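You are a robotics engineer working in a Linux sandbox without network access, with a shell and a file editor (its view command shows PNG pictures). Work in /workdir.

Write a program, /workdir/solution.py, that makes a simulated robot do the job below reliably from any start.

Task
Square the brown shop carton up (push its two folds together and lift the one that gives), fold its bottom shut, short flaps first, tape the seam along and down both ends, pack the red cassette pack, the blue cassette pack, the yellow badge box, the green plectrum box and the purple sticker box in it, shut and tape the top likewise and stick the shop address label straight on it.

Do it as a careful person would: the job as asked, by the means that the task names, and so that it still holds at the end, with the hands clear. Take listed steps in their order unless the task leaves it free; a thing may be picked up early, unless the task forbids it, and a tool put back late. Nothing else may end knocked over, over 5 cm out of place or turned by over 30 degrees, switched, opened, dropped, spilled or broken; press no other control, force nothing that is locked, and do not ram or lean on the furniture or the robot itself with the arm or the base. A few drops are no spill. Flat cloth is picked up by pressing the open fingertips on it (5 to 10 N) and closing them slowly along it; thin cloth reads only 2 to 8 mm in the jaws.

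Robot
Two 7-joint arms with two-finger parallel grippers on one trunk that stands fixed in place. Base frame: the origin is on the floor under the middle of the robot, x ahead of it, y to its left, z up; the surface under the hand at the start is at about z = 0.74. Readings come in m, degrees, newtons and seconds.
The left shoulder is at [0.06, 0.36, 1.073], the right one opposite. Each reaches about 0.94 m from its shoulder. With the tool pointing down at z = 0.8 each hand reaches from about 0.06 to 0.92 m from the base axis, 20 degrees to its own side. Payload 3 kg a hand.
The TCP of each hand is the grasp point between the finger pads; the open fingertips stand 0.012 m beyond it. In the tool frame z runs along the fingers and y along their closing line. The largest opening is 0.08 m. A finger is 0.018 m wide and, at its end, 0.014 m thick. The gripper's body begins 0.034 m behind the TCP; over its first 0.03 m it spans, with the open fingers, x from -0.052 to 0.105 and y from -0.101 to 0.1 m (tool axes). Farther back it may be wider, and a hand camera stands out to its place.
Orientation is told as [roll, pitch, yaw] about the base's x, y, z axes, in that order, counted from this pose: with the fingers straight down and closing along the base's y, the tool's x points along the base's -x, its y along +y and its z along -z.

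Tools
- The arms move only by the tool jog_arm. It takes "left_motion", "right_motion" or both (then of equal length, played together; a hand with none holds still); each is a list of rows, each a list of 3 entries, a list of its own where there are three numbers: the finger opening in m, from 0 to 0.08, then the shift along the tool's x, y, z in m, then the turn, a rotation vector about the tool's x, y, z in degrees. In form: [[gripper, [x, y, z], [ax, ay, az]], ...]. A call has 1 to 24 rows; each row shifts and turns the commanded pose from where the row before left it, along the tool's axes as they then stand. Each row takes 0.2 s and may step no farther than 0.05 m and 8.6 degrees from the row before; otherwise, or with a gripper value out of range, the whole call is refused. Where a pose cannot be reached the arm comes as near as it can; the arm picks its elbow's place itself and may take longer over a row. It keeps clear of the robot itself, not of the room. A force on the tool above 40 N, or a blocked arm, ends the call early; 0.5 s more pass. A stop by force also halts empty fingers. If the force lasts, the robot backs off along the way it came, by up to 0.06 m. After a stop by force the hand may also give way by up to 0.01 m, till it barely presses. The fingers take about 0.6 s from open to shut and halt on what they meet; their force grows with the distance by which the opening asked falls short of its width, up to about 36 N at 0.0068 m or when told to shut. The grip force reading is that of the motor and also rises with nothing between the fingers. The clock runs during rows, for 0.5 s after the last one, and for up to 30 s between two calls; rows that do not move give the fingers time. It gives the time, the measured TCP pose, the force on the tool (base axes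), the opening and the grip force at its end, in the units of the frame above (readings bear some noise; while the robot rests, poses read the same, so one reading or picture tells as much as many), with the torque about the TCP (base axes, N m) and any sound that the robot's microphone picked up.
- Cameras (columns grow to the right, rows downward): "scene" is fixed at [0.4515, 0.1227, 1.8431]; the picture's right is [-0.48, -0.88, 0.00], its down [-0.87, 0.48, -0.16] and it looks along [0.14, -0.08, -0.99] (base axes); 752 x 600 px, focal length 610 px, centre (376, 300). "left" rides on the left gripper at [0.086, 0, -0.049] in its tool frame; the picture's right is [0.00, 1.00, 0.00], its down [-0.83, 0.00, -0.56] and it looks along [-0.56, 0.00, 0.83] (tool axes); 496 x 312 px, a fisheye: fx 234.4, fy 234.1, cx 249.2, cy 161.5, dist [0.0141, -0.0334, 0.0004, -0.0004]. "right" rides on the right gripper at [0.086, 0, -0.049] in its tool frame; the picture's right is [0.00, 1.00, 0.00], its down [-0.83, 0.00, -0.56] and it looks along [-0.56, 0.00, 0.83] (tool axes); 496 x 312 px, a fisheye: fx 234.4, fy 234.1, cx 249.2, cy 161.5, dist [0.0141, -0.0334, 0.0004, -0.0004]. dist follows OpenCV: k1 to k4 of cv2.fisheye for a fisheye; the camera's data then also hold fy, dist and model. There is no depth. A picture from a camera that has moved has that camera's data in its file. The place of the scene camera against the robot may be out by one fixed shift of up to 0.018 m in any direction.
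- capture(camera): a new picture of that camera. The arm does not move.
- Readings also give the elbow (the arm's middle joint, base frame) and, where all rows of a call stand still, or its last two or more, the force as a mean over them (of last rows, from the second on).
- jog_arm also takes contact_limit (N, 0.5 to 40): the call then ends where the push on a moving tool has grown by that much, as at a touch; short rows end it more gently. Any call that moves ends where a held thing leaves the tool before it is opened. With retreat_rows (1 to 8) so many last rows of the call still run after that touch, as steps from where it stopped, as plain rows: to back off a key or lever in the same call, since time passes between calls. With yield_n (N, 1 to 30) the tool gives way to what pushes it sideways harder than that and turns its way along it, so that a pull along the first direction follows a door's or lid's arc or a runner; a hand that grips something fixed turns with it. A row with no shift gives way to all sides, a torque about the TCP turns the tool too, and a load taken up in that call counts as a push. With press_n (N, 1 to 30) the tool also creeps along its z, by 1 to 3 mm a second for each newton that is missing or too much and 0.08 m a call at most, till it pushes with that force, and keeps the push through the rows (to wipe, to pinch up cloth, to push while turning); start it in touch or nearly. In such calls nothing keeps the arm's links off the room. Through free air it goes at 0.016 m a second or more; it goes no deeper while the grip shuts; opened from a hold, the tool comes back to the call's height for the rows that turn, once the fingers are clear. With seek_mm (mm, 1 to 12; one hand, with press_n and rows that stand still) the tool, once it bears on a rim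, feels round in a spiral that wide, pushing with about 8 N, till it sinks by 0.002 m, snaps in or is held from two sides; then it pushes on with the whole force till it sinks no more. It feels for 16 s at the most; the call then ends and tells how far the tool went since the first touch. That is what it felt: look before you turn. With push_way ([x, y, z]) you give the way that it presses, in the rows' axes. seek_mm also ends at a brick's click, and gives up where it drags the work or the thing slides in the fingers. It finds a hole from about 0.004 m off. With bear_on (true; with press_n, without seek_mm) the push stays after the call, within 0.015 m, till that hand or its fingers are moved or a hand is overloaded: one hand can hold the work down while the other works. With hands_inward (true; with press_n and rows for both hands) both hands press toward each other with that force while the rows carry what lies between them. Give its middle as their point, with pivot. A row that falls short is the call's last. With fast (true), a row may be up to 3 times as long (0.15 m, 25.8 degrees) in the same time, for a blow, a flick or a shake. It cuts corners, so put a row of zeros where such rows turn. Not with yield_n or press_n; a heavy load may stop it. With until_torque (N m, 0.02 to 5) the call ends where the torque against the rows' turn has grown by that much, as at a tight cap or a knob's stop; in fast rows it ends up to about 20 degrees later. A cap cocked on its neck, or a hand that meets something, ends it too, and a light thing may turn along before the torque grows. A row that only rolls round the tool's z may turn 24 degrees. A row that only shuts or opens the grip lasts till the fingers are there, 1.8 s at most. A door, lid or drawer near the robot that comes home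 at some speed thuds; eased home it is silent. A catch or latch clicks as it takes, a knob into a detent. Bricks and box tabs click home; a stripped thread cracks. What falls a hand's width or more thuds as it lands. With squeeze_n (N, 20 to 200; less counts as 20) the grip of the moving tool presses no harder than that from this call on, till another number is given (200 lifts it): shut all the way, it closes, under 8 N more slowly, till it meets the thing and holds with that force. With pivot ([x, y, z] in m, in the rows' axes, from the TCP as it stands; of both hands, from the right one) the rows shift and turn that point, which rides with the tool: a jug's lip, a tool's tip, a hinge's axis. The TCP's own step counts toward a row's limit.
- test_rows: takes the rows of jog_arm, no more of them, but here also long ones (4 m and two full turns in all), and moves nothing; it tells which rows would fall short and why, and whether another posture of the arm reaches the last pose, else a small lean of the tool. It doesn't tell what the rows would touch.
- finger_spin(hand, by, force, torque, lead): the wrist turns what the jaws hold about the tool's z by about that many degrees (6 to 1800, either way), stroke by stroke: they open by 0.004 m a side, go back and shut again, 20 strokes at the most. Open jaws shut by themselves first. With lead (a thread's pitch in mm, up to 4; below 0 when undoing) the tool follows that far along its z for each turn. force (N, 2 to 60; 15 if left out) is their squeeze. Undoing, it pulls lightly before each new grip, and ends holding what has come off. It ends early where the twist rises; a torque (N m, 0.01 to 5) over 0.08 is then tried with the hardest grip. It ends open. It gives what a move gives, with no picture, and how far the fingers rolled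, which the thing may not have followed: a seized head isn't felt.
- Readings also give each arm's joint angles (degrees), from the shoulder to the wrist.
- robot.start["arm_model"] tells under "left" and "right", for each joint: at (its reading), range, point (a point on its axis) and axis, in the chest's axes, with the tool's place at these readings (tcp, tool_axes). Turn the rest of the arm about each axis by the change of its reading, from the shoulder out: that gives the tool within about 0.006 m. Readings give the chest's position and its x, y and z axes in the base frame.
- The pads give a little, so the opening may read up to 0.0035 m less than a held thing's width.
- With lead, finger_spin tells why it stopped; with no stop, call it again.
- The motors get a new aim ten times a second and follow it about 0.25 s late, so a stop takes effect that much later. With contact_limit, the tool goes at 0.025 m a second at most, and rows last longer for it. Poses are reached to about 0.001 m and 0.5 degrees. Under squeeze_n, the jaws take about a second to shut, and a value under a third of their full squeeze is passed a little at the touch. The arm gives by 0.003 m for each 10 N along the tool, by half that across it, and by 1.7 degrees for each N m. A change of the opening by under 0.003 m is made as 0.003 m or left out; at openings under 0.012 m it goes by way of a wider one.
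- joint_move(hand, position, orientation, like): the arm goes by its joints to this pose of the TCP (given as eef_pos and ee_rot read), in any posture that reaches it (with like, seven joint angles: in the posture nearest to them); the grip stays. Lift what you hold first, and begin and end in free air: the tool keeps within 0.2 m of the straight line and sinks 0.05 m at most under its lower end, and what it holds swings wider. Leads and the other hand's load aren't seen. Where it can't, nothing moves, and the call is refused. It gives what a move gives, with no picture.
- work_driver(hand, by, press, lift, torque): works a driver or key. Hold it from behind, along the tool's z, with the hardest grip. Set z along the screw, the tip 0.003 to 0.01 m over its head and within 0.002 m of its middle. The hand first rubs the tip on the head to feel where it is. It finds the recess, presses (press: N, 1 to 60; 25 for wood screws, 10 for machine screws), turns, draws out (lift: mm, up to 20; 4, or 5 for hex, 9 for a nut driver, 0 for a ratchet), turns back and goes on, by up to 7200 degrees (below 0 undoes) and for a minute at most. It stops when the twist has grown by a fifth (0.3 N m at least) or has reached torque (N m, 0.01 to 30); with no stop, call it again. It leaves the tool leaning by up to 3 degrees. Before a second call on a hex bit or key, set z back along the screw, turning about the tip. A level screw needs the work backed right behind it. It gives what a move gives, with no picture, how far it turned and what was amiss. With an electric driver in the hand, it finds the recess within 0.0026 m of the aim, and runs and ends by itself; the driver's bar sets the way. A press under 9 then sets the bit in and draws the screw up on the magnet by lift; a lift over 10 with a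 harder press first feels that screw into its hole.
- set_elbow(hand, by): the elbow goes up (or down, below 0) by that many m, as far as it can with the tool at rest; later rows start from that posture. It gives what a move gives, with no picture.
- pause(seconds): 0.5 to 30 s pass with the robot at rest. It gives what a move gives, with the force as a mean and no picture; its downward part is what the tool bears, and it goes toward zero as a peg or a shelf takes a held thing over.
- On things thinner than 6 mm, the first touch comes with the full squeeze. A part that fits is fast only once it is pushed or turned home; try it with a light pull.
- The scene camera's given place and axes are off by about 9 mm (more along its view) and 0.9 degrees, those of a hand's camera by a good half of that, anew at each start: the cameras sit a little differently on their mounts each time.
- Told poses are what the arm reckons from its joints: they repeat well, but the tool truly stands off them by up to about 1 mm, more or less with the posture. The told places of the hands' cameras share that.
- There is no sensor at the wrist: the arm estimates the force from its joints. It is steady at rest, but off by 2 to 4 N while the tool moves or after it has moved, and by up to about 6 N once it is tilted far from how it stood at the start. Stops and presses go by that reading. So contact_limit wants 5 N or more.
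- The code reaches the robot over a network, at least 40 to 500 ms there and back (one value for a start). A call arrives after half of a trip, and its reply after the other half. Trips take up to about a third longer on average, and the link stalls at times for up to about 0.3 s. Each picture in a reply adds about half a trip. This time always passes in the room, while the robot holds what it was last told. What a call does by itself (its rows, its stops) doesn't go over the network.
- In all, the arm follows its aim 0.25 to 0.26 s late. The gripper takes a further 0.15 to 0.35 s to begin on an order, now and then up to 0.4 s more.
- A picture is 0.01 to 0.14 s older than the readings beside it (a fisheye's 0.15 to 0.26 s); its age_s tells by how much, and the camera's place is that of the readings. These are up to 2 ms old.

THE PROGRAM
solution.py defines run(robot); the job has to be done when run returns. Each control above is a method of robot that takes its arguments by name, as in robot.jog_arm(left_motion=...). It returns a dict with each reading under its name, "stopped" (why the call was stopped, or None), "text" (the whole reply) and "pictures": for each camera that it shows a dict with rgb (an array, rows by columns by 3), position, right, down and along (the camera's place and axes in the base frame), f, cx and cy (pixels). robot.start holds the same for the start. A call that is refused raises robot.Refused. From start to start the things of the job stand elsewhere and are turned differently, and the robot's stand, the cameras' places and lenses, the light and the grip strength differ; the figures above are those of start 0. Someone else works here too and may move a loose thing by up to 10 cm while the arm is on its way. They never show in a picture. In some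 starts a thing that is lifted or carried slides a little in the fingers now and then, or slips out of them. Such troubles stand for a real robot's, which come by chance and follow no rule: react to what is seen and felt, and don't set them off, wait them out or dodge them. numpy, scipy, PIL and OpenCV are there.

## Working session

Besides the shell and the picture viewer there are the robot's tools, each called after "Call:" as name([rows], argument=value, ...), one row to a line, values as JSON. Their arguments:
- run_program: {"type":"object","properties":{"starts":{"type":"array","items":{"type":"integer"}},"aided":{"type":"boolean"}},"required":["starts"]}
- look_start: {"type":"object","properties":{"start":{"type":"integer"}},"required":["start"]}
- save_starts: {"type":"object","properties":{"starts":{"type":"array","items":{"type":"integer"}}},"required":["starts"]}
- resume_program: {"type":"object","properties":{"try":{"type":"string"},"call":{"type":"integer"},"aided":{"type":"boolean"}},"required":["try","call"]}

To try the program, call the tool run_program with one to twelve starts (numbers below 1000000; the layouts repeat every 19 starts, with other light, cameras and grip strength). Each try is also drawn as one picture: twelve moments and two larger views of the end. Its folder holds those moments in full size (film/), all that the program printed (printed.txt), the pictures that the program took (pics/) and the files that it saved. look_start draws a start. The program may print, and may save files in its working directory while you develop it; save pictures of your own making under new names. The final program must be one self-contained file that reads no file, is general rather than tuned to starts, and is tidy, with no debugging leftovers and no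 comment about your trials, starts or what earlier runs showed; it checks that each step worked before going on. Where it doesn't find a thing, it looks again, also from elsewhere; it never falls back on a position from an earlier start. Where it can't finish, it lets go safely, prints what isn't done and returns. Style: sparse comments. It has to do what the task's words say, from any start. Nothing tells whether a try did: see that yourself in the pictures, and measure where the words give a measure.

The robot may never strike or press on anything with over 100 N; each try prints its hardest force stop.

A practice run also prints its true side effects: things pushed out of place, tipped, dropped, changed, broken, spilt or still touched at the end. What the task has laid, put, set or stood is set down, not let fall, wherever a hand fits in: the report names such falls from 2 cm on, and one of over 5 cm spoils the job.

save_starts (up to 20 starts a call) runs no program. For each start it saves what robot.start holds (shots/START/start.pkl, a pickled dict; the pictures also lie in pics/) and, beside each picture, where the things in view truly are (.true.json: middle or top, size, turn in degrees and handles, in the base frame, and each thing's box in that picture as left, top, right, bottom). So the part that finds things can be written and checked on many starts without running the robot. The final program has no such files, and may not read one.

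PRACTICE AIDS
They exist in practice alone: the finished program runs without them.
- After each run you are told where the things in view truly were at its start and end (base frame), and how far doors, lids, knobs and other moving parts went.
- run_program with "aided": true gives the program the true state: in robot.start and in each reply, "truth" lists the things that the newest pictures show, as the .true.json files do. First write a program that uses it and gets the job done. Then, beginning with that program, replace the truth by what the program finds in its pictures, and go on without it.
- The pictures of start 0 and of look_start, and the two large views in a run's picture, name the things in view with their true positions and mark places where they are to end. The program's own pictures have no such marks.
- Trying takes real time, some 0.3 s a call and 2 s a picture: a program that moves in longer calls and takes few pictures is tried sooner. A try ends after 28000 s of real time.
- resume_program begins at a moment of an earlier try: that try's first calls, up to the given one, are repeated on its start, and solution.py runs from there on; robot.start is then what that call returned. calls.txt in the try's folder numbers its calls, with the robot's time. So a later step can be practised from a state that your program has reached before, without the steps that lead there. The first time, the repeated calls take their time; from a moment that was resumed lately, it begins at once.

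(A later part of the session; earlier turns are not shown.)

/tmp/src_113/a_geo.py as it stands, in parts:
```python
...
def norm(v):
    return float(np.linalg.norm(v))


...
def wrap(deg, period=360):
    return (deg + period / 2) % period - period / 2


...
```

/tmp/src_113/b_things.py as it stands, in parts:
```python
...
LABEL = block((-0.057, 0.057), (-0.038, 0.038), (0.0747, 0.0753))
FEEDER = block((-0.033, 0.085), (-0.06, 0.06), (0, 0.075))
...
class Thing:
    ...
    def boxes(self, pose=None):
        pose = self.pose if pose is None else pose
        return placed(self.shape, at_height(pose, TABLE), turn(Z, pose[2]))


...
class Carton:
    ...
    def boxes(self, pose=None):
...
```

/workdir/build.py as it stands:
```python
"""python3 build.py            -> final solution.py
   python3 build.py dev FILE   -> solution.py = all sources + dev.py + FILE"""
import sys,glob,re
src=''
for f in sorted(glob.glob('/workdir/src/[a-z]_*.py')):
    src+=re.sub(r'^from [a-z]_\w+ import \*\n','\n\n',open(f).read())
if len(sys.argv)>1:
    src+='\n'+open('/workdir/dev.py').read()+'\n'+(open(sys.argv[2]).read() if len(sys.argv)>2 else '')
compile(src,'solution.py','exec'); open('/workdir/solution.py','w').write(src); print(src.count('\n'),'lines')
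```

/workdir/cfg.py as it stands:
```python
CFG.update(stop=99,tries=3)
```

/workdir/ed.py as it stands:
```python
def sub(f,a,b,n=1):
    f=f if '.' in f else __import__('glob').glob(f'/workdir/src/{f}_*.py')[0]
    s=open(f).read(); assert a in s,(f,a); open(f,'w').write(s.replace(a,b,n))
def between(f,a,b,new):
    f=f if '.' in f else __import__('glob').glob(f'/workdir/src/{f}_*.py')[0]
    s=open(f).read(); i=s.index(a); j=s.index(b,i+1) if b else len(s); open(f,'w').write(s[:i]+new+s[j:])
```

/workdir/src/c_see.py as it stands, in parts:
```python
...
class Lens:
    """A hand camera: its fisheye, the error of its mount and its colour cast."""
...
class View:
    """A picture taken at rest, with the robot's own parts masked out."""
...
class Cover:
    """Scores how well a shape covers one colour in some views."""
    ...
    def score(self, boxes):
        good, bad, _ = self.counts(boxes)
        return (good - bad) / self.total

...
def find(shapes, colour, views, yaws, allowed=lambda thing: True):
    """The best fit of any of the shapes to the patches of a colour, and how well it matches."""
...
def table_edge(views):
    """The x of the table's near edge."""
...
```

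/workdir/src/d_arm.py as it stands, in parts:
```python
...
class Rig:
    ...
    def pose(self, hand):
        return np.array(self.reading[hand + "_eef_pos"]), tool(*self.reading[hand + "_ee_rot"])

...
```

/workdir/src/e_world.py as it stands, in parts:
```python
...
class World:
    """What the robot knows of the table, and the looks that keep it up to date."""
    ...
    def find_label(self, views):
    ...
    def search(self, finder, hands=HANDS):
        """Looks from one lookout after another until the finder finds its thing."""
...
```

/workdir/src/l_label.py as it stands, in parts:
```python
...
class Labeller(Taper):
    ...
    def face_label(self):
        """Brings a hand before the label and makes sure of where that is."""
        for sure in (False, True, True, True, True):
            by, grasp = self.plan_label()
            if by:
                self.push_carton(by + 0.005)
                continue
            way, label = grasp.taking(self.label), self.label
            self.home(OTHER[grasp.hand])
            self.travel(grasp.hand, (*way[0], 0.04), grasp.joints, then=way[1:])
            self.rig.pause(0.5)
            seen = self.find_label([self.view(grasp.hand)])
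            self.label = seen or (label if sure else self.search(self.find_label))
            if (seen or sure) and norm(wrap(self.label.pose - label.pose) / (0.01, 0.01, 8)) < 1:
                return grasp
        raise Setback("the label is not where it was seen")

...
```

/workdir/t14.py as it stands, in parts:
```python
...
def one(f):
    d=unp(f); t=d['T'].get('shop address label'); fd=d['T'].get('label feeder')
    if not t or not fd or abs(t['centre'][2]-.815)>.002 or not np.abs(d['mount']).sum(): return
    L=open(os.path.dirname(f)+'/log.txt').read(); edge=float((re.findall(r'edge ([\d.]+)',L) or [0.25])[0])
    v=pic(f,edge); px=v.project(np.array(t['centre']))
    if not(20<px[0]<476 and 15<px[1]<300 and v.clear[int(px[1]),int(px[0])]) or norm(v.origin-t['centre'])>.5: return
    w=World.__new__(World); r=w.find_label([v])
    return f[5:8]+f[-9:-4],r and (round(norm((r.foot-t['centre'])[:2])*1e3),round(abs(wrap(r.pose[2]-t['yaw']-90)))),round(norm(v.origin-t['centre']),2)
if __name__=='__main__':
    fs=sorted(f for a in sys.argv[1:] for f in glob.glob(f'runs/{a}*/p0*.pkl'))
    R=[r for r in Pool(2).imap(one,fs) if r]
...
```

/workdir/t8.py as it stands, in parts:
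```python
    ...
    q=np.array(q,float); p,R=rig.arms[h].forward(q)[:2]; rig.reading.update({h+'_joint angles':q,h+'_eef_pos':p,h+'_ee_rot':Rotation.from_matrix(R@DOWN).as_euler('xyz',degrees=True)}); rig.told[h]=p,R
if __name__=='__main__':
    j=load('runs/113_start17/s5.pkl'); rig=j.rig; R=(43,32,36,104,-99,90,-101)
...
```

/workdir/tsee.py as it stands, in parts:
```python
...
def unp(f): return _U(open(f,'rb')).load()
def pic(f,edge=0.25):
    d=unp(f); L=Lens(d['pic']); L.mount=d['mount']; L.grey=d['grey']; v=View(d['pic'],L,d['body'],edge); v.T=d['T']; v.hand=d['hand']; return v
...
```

```bash
cd /workdir; cat > t15.py <<'EOF'
from t8 import *
import re
from multiprocessing import Pool
def one(d):
    fs=sorted(glob.glob(d+'/p0*.pkl'))[:6]; D=[unp(f) for f in fs]; T={}
    for x in D: T.update(x['T'])
    t=T.get('shop address label')
    if not t: return d[5:],'no truth'
    vs=[View(x['pic'],Lens(x['pic']),x['body'],.4) for x in D[:2]]; edge=table_edge(vs); vs=[pic(f,edge) for f in fs]
    w=World.__new__(World); r=w.find_label(vs); s=''
    if r:
        c=Cover(vs,r.boxes(),'black',.1); s=[round(c.score(replace(r,shape=FEEDER,pose=r.pose+(0,0,a)).boxes()),2) for a in (0,180)]
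    return d[5:],r and (round(norm((r.foot-t['centre'])[:2])*1e3),round(abs(wrap(r.pose[2]-t['yaw']-90)))),*map(float,s)
if __name__=='__main__':
    ds={}
    for d in sorted(glob.glob('runs/*')):
        fs=sorted(glob.glob(d+'/p0*.pkl'))
        if len(fs)>=6 and int(fs[5][-8:-4])<12: ds[d.split('start')[1]]=d
    print(*Pool(2).imap(one,ds.values()))
EOF
export OMP_NUM_THREADS=1 OPENBLAS_NUM_THREADS=1; python3 t15.py
```

```text
('079_start27', (5, 0), -0.4, -1.14) ('115_start0', (8, 0), -0.35, -1.07) ('092_start4', (1, 1), -0.85, -1.55) ('105_start1', (4, 0), -0.44, -1.06) ('105_start2', (5, 1), -0.2, -0.94) ('101_start3', None) ('113_start17', (3, 0), -0.33, -1.02) ('114_start7', (1, 0), -0.53, -1.23) ('113_start15', (5, 0), -0.48, -0.97) ('115_start13', (1, 0), -0.47, -1.23)
```

```bash
cd /workdir; head -12 runs/101_start3/log.txt | cut -c1-200; cat > /tmp/e.py <<'EOF'
import sys; sys.path.insert(0,'/workdir')
from ed import *
sub('l','''            self.label = seen or (label if sure else self.search(self.find_label))
''','''            self.label = seen or (label if sure else self.search(self.find_label))
            self.label.pose[2] = label.pose[2] + wrap(self.label.pose[2] - label.pose[2], 180)
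''')
EOF
python3 /tmp/e.py; cat > /tmp/v.py <<'EOF'
import sys; sys.path.insert(0,'/workdir')
from t8 import *
fs=sorted(glob.glob('runs/101_start3/p0*.pkl'))[:6]; print(fs)
vs=[pic(f,.23) for f in fs]; w=World.__new__(World)
for k in (vs,*[[v] for v in vs]):
    l,m=find([LABEL], "white", k, range(-90, 90, 22)); r=w.find_label(k); print(l and l.pose,m,r and r.pose)
print(vs[0].T.get('shop address label'))
EOF
python3 /tmp/v.py
```

```text
[0] find the things n0 t0 cpu0
  find_gun n9 red:-0,0,1?
[1] make room for the carton n16 t26 cpu3
  plan n16 [  0.44  -0.12 -90.  ] slide 0.143 edge 0.316 wall 0.68
  refind['red'] n19 red:-0,2,-0 [0.429 0.155 1.775]
  drift n22 red 0.0000 m0.83
  pick['red'] n25 left 180 0 0 0.29 w0.0510
  refind['red'] n33 red:0,1,-0 [ 0.41   0.472 -0.049]
  fit n41 m0.98 r1 0.532 -0.135 -70.1 w2 0 0 0 0 0 0 0 0 | err 1,1,1,0.2 2 b 0 -0 0 0? t 0 -0 0 0?
  fit n51 m1.00 r1 0.416 -0.058 -90.2 w2 0 0 0 0 0 0 0 0 | err 0,1,1,0.2 2 b 0 -0 0 0? t 0 -0 0 0?
[2] square the carton up n52 t96 cpu7
  fit n58 m1.00 r1 0.416 -0.059 -90.1 w2 0 0 0 0 0 0 0 0 | err 0,1,1,0.1 2 b 0 -0 0 0? t 0 -0 0? 0?
['runs/101_start3/p0002.pkl', 'runs/101_start3/p0003.pkl', 'runs/101_start3/p0005.pkl', 'runs/101_start3/p0006.pkl', 'runs/101_start3/p0008.pkl', 'runs/101_start3/p0009.pkl']
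[  0.614   0.206 -30.211] 0.7092181170983184 None
[  0.614   0.206 -30.096] 0.9068219633943427 [  0.614   0.206 -30.096]
[  0.615   0.184 -30.341] 0.9331585845347313 [  0.615   0.184 -30.341]
[  0.61    0.208 -30.065] 0.8934065934065935 None
[  0.619   0.189 -30.457] 0.9418254764292878 [  0.619   0.189 -30.457]
[  0.967  -0.263 -58.27 ] 0.6068796068796068 None
[  0.625   0.191 149.714] 0.8754646840148699 [  0.625   0.191 329.714]
{'name': 'shop address label', 'centre': [0.615, 0.201, 0.815], 'size': [0.076, 0.114, 0.0], 'yaw': -120.0, 'tilt': 0, 'foot_top_z': [0.814, 0.816]}
```

```bash
cd /workdir; python3 build.py; python3 - <<'EOF'
import re,ast
s=open('/workdir/solution.py').read(); t=ast.parse(s)
names=[n.name for n in ast.walk(t) if isinstance(n,(ast.FunctionDef,ast.ClassDef))]+[x.id for n in t.body if isinstance(n,ast.Assign) for tt in n.targets for x in ast.walk(tt) if isinstance(x,ast.Name)]
print([n for n in names if len(re.findall(r'\b'+n+r'\b',s))<2])
for f in ast.walk(t):
    if isinstance(f,ast.FunctionDef):
        st={x.id for x in ast.walk(f) if isinstance(x,ast.Name) and isinstance(x.ctx,ast.Store)}|{a.arg for a in f.args.args}; ld={x.id for x in ast.walk(f) if isinstance(x,ast.Name) and isinstance(x.ctx,ast.Load)}
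        if st-ld-{'_','self'}: print(f.name,st-ld-{'_','self'})
print([n for n in ('field','replace','re','itertools','dataclass') if len(re.findall(r'(?<![.\w])'+n+r'[.(\n]',s))<1], max(map(len,s.splitlines())))
EOF
grep -n "field" solution.py | head -5; cat runs/115_start13/calls.txt | sed -n '300,304p' | cut -c1-250; ls runs/115_start13/pics | head -4
```

```text
2695 lines
['run']
['field'] 141
4:from dataclasses import dataclass, field, replace
370:        self.field = angle < 1.05
390:        self.clear = lens.field & (hidden == 0)
300 566.9 s jog_arm
301 570.1 s jog_arm
302 573.1 s jog_arm
303 578.1 s jog_arm
304 580.6 s jog_arm
000_left.json
000_left.png
000_right.json
000_right.png
```

```bash
cd /workdir && sed -i 's/from dataclasses import dataclass, field, replace/from dataclasses import dataclass, replace/' src/a_geo.py && grep -n "field(" src/*.py | head; python3 build.py && wc -l solution.py && python3 -c "import solution" && cat src/m_job.py
```

```text
2695 lines
2695 solution.py
from l_label import *
# ---------------------------------------------------------------- the job


class Job(Labeller):
    def steps(self):
        return [
            ("find the things", self.survey),
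            ("make room for the carton", lambda: (self.plan(), self.move_gun_aside(), self.drag())),
            ("square the carton up", self.square),
            ("turn it bottom up", lambda: self.turn_to(UPTURNED)),
            ("fold its bottom shut", self.fold_end),
            ("tape its bottom", self.seal),
            ("turn it upright", lambda: self.turn_to(UPRIGHT)),
            ("spread its top flaps", self.spread_flaps),
            *((f"pack the {name}", lambda colour=colour: self.pack(colour)) for colour, (name, _) in ITEMS.items()),
            ("fold its top shut", self.fold_end),
            ("tape its top", self.seal),
            ("stick the label on", self.stick_label),
            ("clear the hands", lambda: self.home(*HANDS)),
        ]

    def recover(self):
        """Puts down what the hands hold, takes them into free air and looks at the carton anew."""
        if self.label_grasp:
            return self.withdraw(OTHER[self.label_grasp.hand])
        self.drop_task()
        self.disentangle()
        for hand in HANDS:
            self.withdraw(hand)
        if self.gun_grasp:
            self.put_gun_away()
        if self.carton and self.carton.roll % 2 == 0:
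            self.see_flaps(self.carton.flaps)

    def attempt(self, name, step):
        for _ in range(5):
            try:
                if not self.held and not self.gun_grasp:
                    step()
                    return True
            except Setback as setback:
                print(f"{name}: {setback}")
            try:
                self.recover()
            except Setback as setback:
                print(f"{name}, while recovering: {setback}")
        return False


def run(robot):
    job = Job(robot)
    steps = job.steps()
    while steps and job.attempt(*steps[0]):
        steps.pop(0)
    if steps:
        print("Not done: " + "; ".join(name for name, _ in steps) + ".")
    else:
        print("The carton is packed, taped and labelled.")
```

Call:
run_program(starts=[38,43])

```text
start 38: the program ran to its end; ended at 1448 s after 750 calls; force stops 1, the hardest at 40 N; side effects: none; picture: runs/116_start38/film.png
truly, at the start (base frame, m): brown shop carton middle [0.499, -0.032, 0.742], turned -88.0 degrees; red cassette pack middle [0.398, 0.144, 0.775], turned -45.0 degrees; brown shop carton inside top [0.457, -0.034, 0.823], turned -88.0 degrees; blue cassette pack middle [0.475, 0.343, 0.775], turned -153.0 degrees; yellow badge box middle [0.514, 0.213, 0.757], turned 144.0 degrees; green plectrum box middle [0.733, 0.286, 0.753], turned -67.0 degrees; purple sticker box middle [0.772, 0.025, 0.755], turned -160.0 degrees; shop address label middle [0.761, 0.152, 0.815], turned -95.0 degrees; brown shop carton back top flap middle [0.594, -0.188, 0.751], turned to 0.0 degrees (shut 90.0, open 0.0); brown shop carton back wall middle [0.506, -0.192, 0.751], turned to 178.0 degrees (shut 90.0, open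 0.0); brown shop carton right wall middle [0.507, -0.222, 0.745], turned to 2.0 degrees (shut 90.0, open 0.0); brown shop carton back bottom flap middle [0.417, -0.196, 0.751], turned to 0.0 degrees (shut 90.0, open 0.0); red tape gun middle [0.537, -0.371, 0.769], turned 11.0 degrees; brown shop carton right bottom flap middle [0.422, -0.226, 0.745], turned to -0.0 degrees (shut 90.0, open 0.0); brown shop carton front top flap middle [0.588, -0.029, 0.742], turned to 0.0 degrees (shut 90.0, open 0.0); brown shop carton left top flap middle [0.583, 0.001, 0.748], turned to 0.0 degrees (shut 90.0, open 0.0)
truly, at the end (base frame, m): brown shop carton middle [0.565, -0.079, 0.79], turned -90.0 degrees; shop address label middle [0.519, -0.084, 0.84], turned 180.0 degrees; red tape gun middle [0.537, -0.369, 0.769], turned 12.0 degrees; brown shop carton right top flap middle [0.482, -0.153, 0.834], turned to 89.9 degrees (shut 90.0, open 0.0); brown shop carton right wall middle [0.483, -0.194, 0.79], turned to 88.0 degrees (shut 90.0, open 0.0); brown shop carton back top flap middle [0.442, -0.085, 0.838], turned to 90.2 degrees (shut 90.0, open 0.0); brown shop carton left top flap middle [0.485, -0.011, 0.834], turned to 89.9 degrees (shut 90.0, open 0.0)
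truly, parts that move: brown shop carton back top flap turns from 90 (shut) to 0 (open) degrees: 0 at the start, -111.4 to 90.3 on the way, 90.2 at the end; brown shop carton back wall turns from 90 (shut) to 0 (open) degrees: 178 at the start, 45 to 178 on the way, 92 at the end; brown shop carton right wall turns from 90 (shut) to 0 (open) degrees: 2 at the start, 2 to 135 on the way, 88 at the end; brown shop carton back bottom flap turns from 90 (shut) to 0 (open) degrees: 0 at the start, -0.2 to 90.3 on the way, 90 at the end; brown shop carton right bottom flap turns from 90 (shut) to 0 (open) degrees: -0 at the start, -0 to 91.4 on the way, 89.7 at the end; brown shop carton front top flap turns from 90 (shut) to 0 (open) degrees: 0 at the start, -110.3 to 90.3 on the way, 90.2 at the end; brown shop carton left top flap turns from 90 (shut) to 0 (open) degrees: 0 at the start, -125.2 to 91.9 on the way, 89.9 at the end; brown shop carton left wall turns from 90 (shut) to 0 (open) degrees: 2 at the start, 2 to 135 on the way, 88 at the end
fold its bottom shut: stopped in row 3 (left hand): the force on the tool passed its limit at 40 N (the readings are from after the stop); the commanded pose is now the measured one
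pack the red cassette pack: stopped (left hand): the held thing left the tool; the commanded pose is now the measured one
The carton is packed, taped and labelled.

start 43: the program ran to its end; ended at 1287 s after 681 calls; force stops 1, the hardest at 40 N; side effects: none; picture: runs/116_start43/film.png
truly, at the start (base frame, m): brown shop carton middle [0.481, -0.12, 0.742], turned -101.0 degrees; red cassette pack middle [0.44, 0.095, 0.775], turned 75.0 degrees; brown shop carton inside top [0.44, -0.112, 0.823], turned -101.0 degrees; blue cassette pack middle [0.574, 0.16, 0.775], turned 84.0 degrees; yellow badge box middle [0.71, 0.223, 0.757], turned -173.0 degrees; green plectrum box middle [0.684, -0.098, 0.753], turned 129.0 degrees; purple sticker box middle [0.776, -0.09, 0.755], turned -23.0 degrees; shop address label middle [0.718, 0.058, 0.815], turned -103.0 degrees; label feeder middle [0.744, 0.052, 0.777], turned -103.0 degrees; brown shop carton back top flap middle [0.539, -0.293, 0.751], turned to 0.0 degrees (shut 90.0, open 0.0); brown shop carton right top flap middle [0.529, -0.322, 0.745], turned to -0.0 degrees (shut 90.0, open 0.0); brown shop carton front top flap middle [0.569, -0.136, 0.742], turned to 0.0 degrees (shut 90.0, open 0.0); brown shop carton left top flap middle [0.57, -0.106, 0.748], turned to 0.0 degrees (shut 90.0, open 0.0); brown shop carton back wall middle [0.452, -0.277, 0.751], turned to 178.0 degrees (shut 90.0, open 0.0); brown shop carton right wall middle [0.446, -0.306, 0.745], turned to 2.0 degrees (shut 90.0, open 0.0); brown shop carton left wall middle [0.487, -0.09, 0.748], turned to 2.0 degrees (shut 90.0, open 0.0)
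truly, at the end (base frame, m): brown shop carton middle [0.545, -0.189, 0.79], turned -92.0 degrees; shop address label middle [0.5, -0.196, 0.84], turned 178.0 degrees; brown shop carton right top flap middle [0.46, -0.261, 0.834], turned to 89.9 degrees (shut 90.0, open 0.0); brown shop carton right wall middle [0.46, -0.302, 0.79], turned to 88.0 degrees (shut 90.0, open 0.0); brown shop carton back top flap middle [0.422, -0.191, 0.838], turned to 90.2 degrees (shut 90.0, open 0.0); brown shop carton front top flap middle [0.504, -0.188, 0.838], turned to 90.2 degrees (shut 90.0, open 0.0); brown shop carton back wall middle [0.381, -0.19, 0.79], turned to 92.0 degrees (shut 90.0, open 0.0); red tape gun middle [0.526, -0.597, 0.769], turned 22.0 degrees; brown shop carton left top flap middle [0.467, -0.119, 0.834], turned to 89.9 degrees (shut 90.0, open 0.0)
truly, parts that move: brown shop carton back top flap turns from 90 (shut) to 0 (open) degrees: 0 at the start, -110.8 to 90.3 on the way, 90.2 at the end; brown shop carton right top flap turns from 90 (shut) to 0 (open) degrees: -0 at the start, -124.4 to 92.7 on the way, 89.9 at the end; brown shop carton front top flap turns from 90 (shut) to 0 (open) degrees: 0 at the start, -110.9 to 90.3 on the way, 90.2 at the end; brown shop carton left top flap turns from 90 (shut) to 0 (open) degrees: 0 at the start, -124.6 to 92.1 on the way, 89.9 at the end; brown shop carton back wall turns from 90 (shut) to 0 (open) degrees: 178 at the start, 45 to 178 on the way, 92 at the end; brown shop carton right wall turns from 90 (shut) to 0 (open) degrees: 2 at the start, 2 to 135 on the way, 88 at the end; brown shop carton left wall turns from 90 (shut) to 0 (open) degrees: 2 at the start, 2 to 135 on the way, 88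 at the end; brown shop carton back bottom flap turns from 90 (shut) to 0 (open) degrees: 0 at the start, -3.3 to 90.3 on the way, 90 at the end
tape its bottom: stopped in row 8 (left hand): the force on the tool passed its limit at 40 N (the readings are from after the stop); the commanded pose is now the measured one
The carton is packed, taped and labelled.
```

View /workdir/runs/116_start38/film.png

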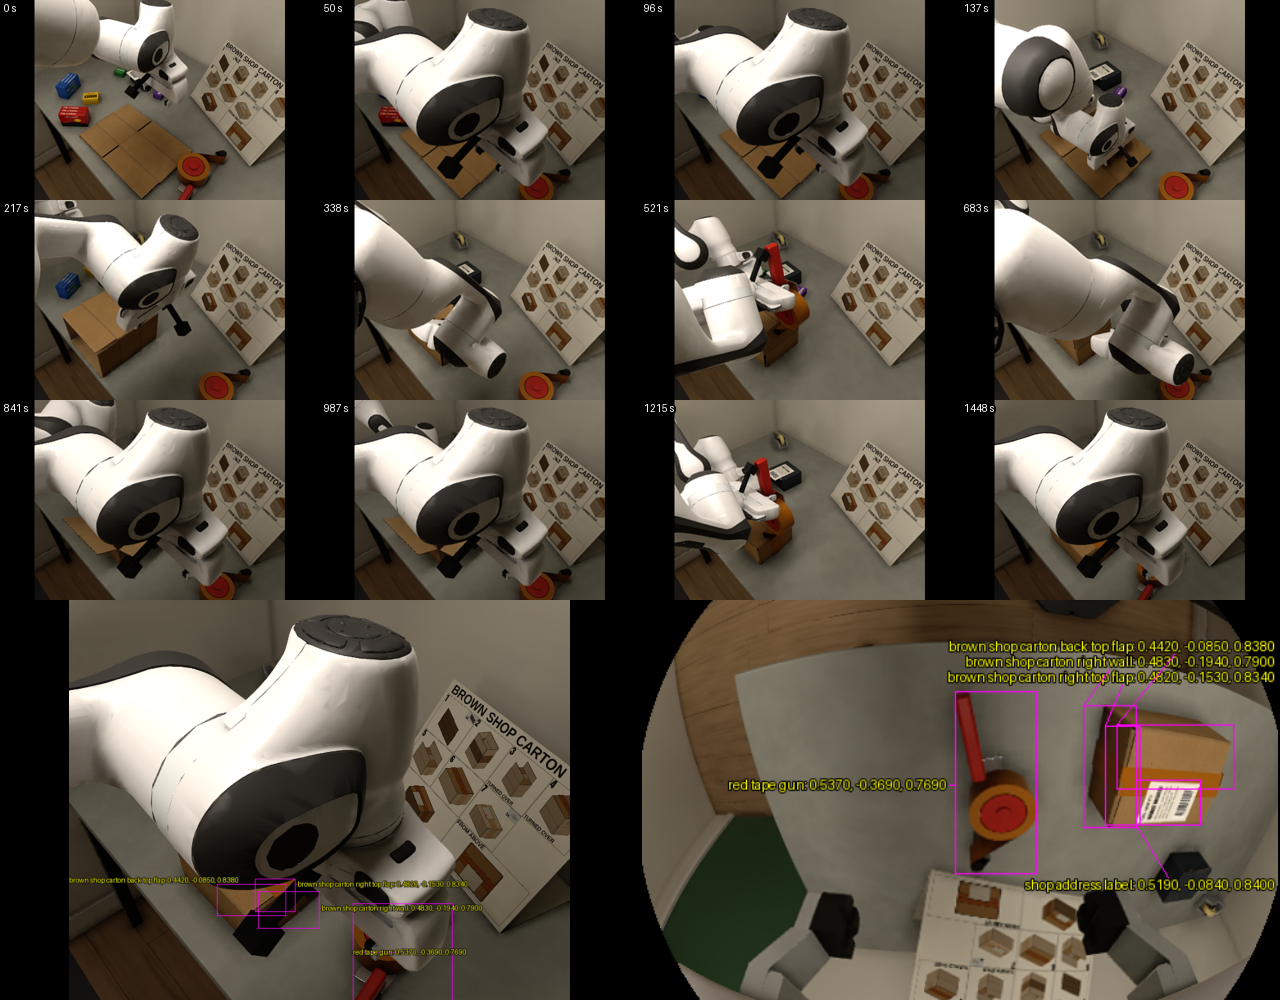

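View /workdir/runs/116_start43/film.png

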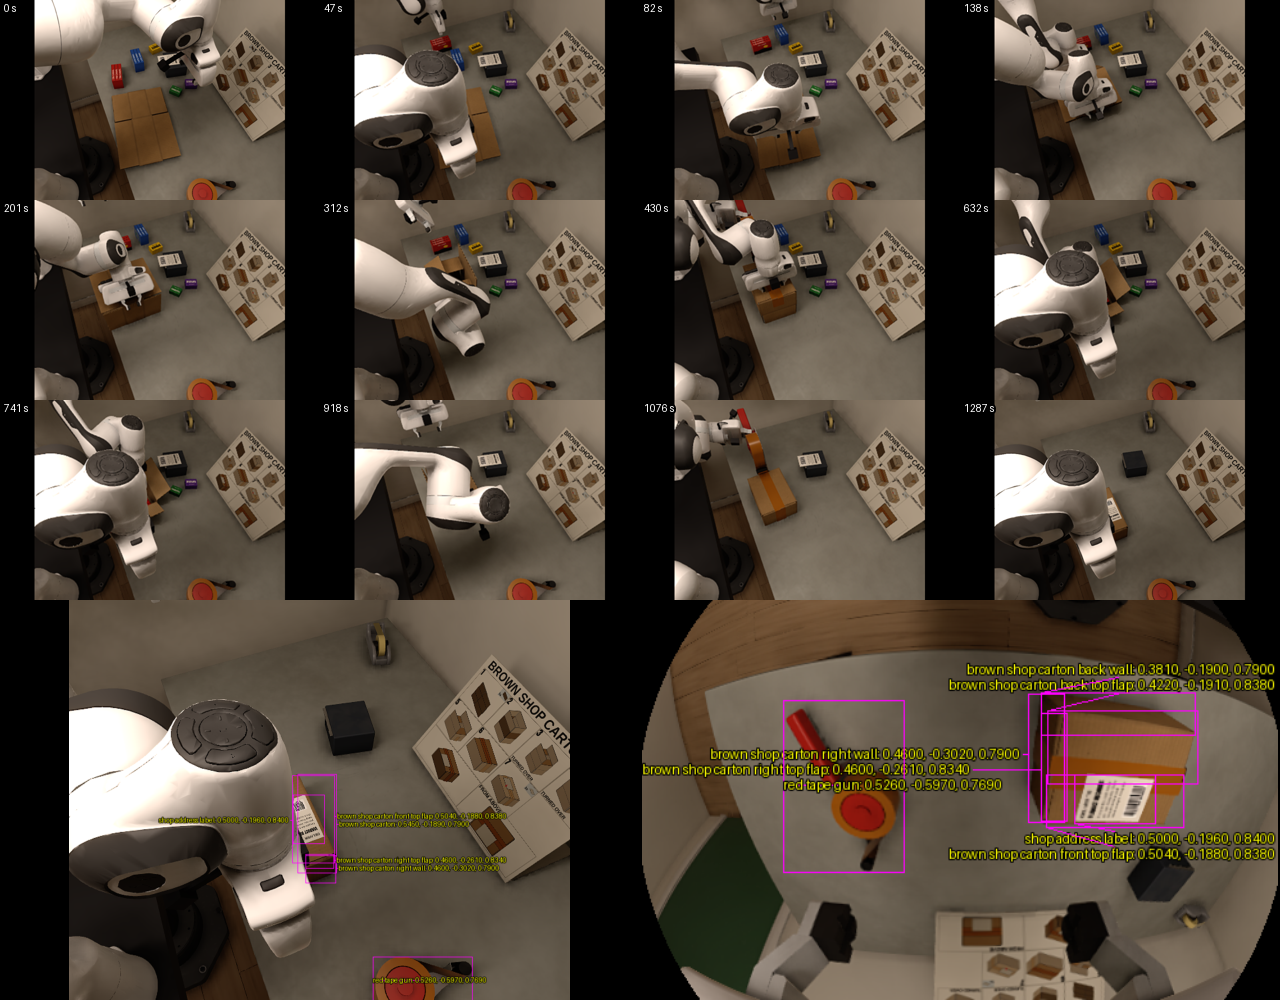

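```bash
cd /workdir && cp solution.py /tmp/solution_116.py && cp -r src /tmp/src_116 && ls runs/116_start38 runs/116_start38/pics | head -30
```

```text
runs/116_start38:
calls.txt
film
film.png
pics
printed.txt
solution.py

runs/116_start38/pics:
000_left.json
000_left.png
000_right.json
000_right.png
000_scene.json
000_scene.png
002_left.json
002_left.png
003_right.json
003_right.png
005_left.json
005_left.png
006_right.json
006_right.png
009_left.json
009_left.png
010_right.json
010_right.png
016_right.json
016_right.png
040_left.json
```

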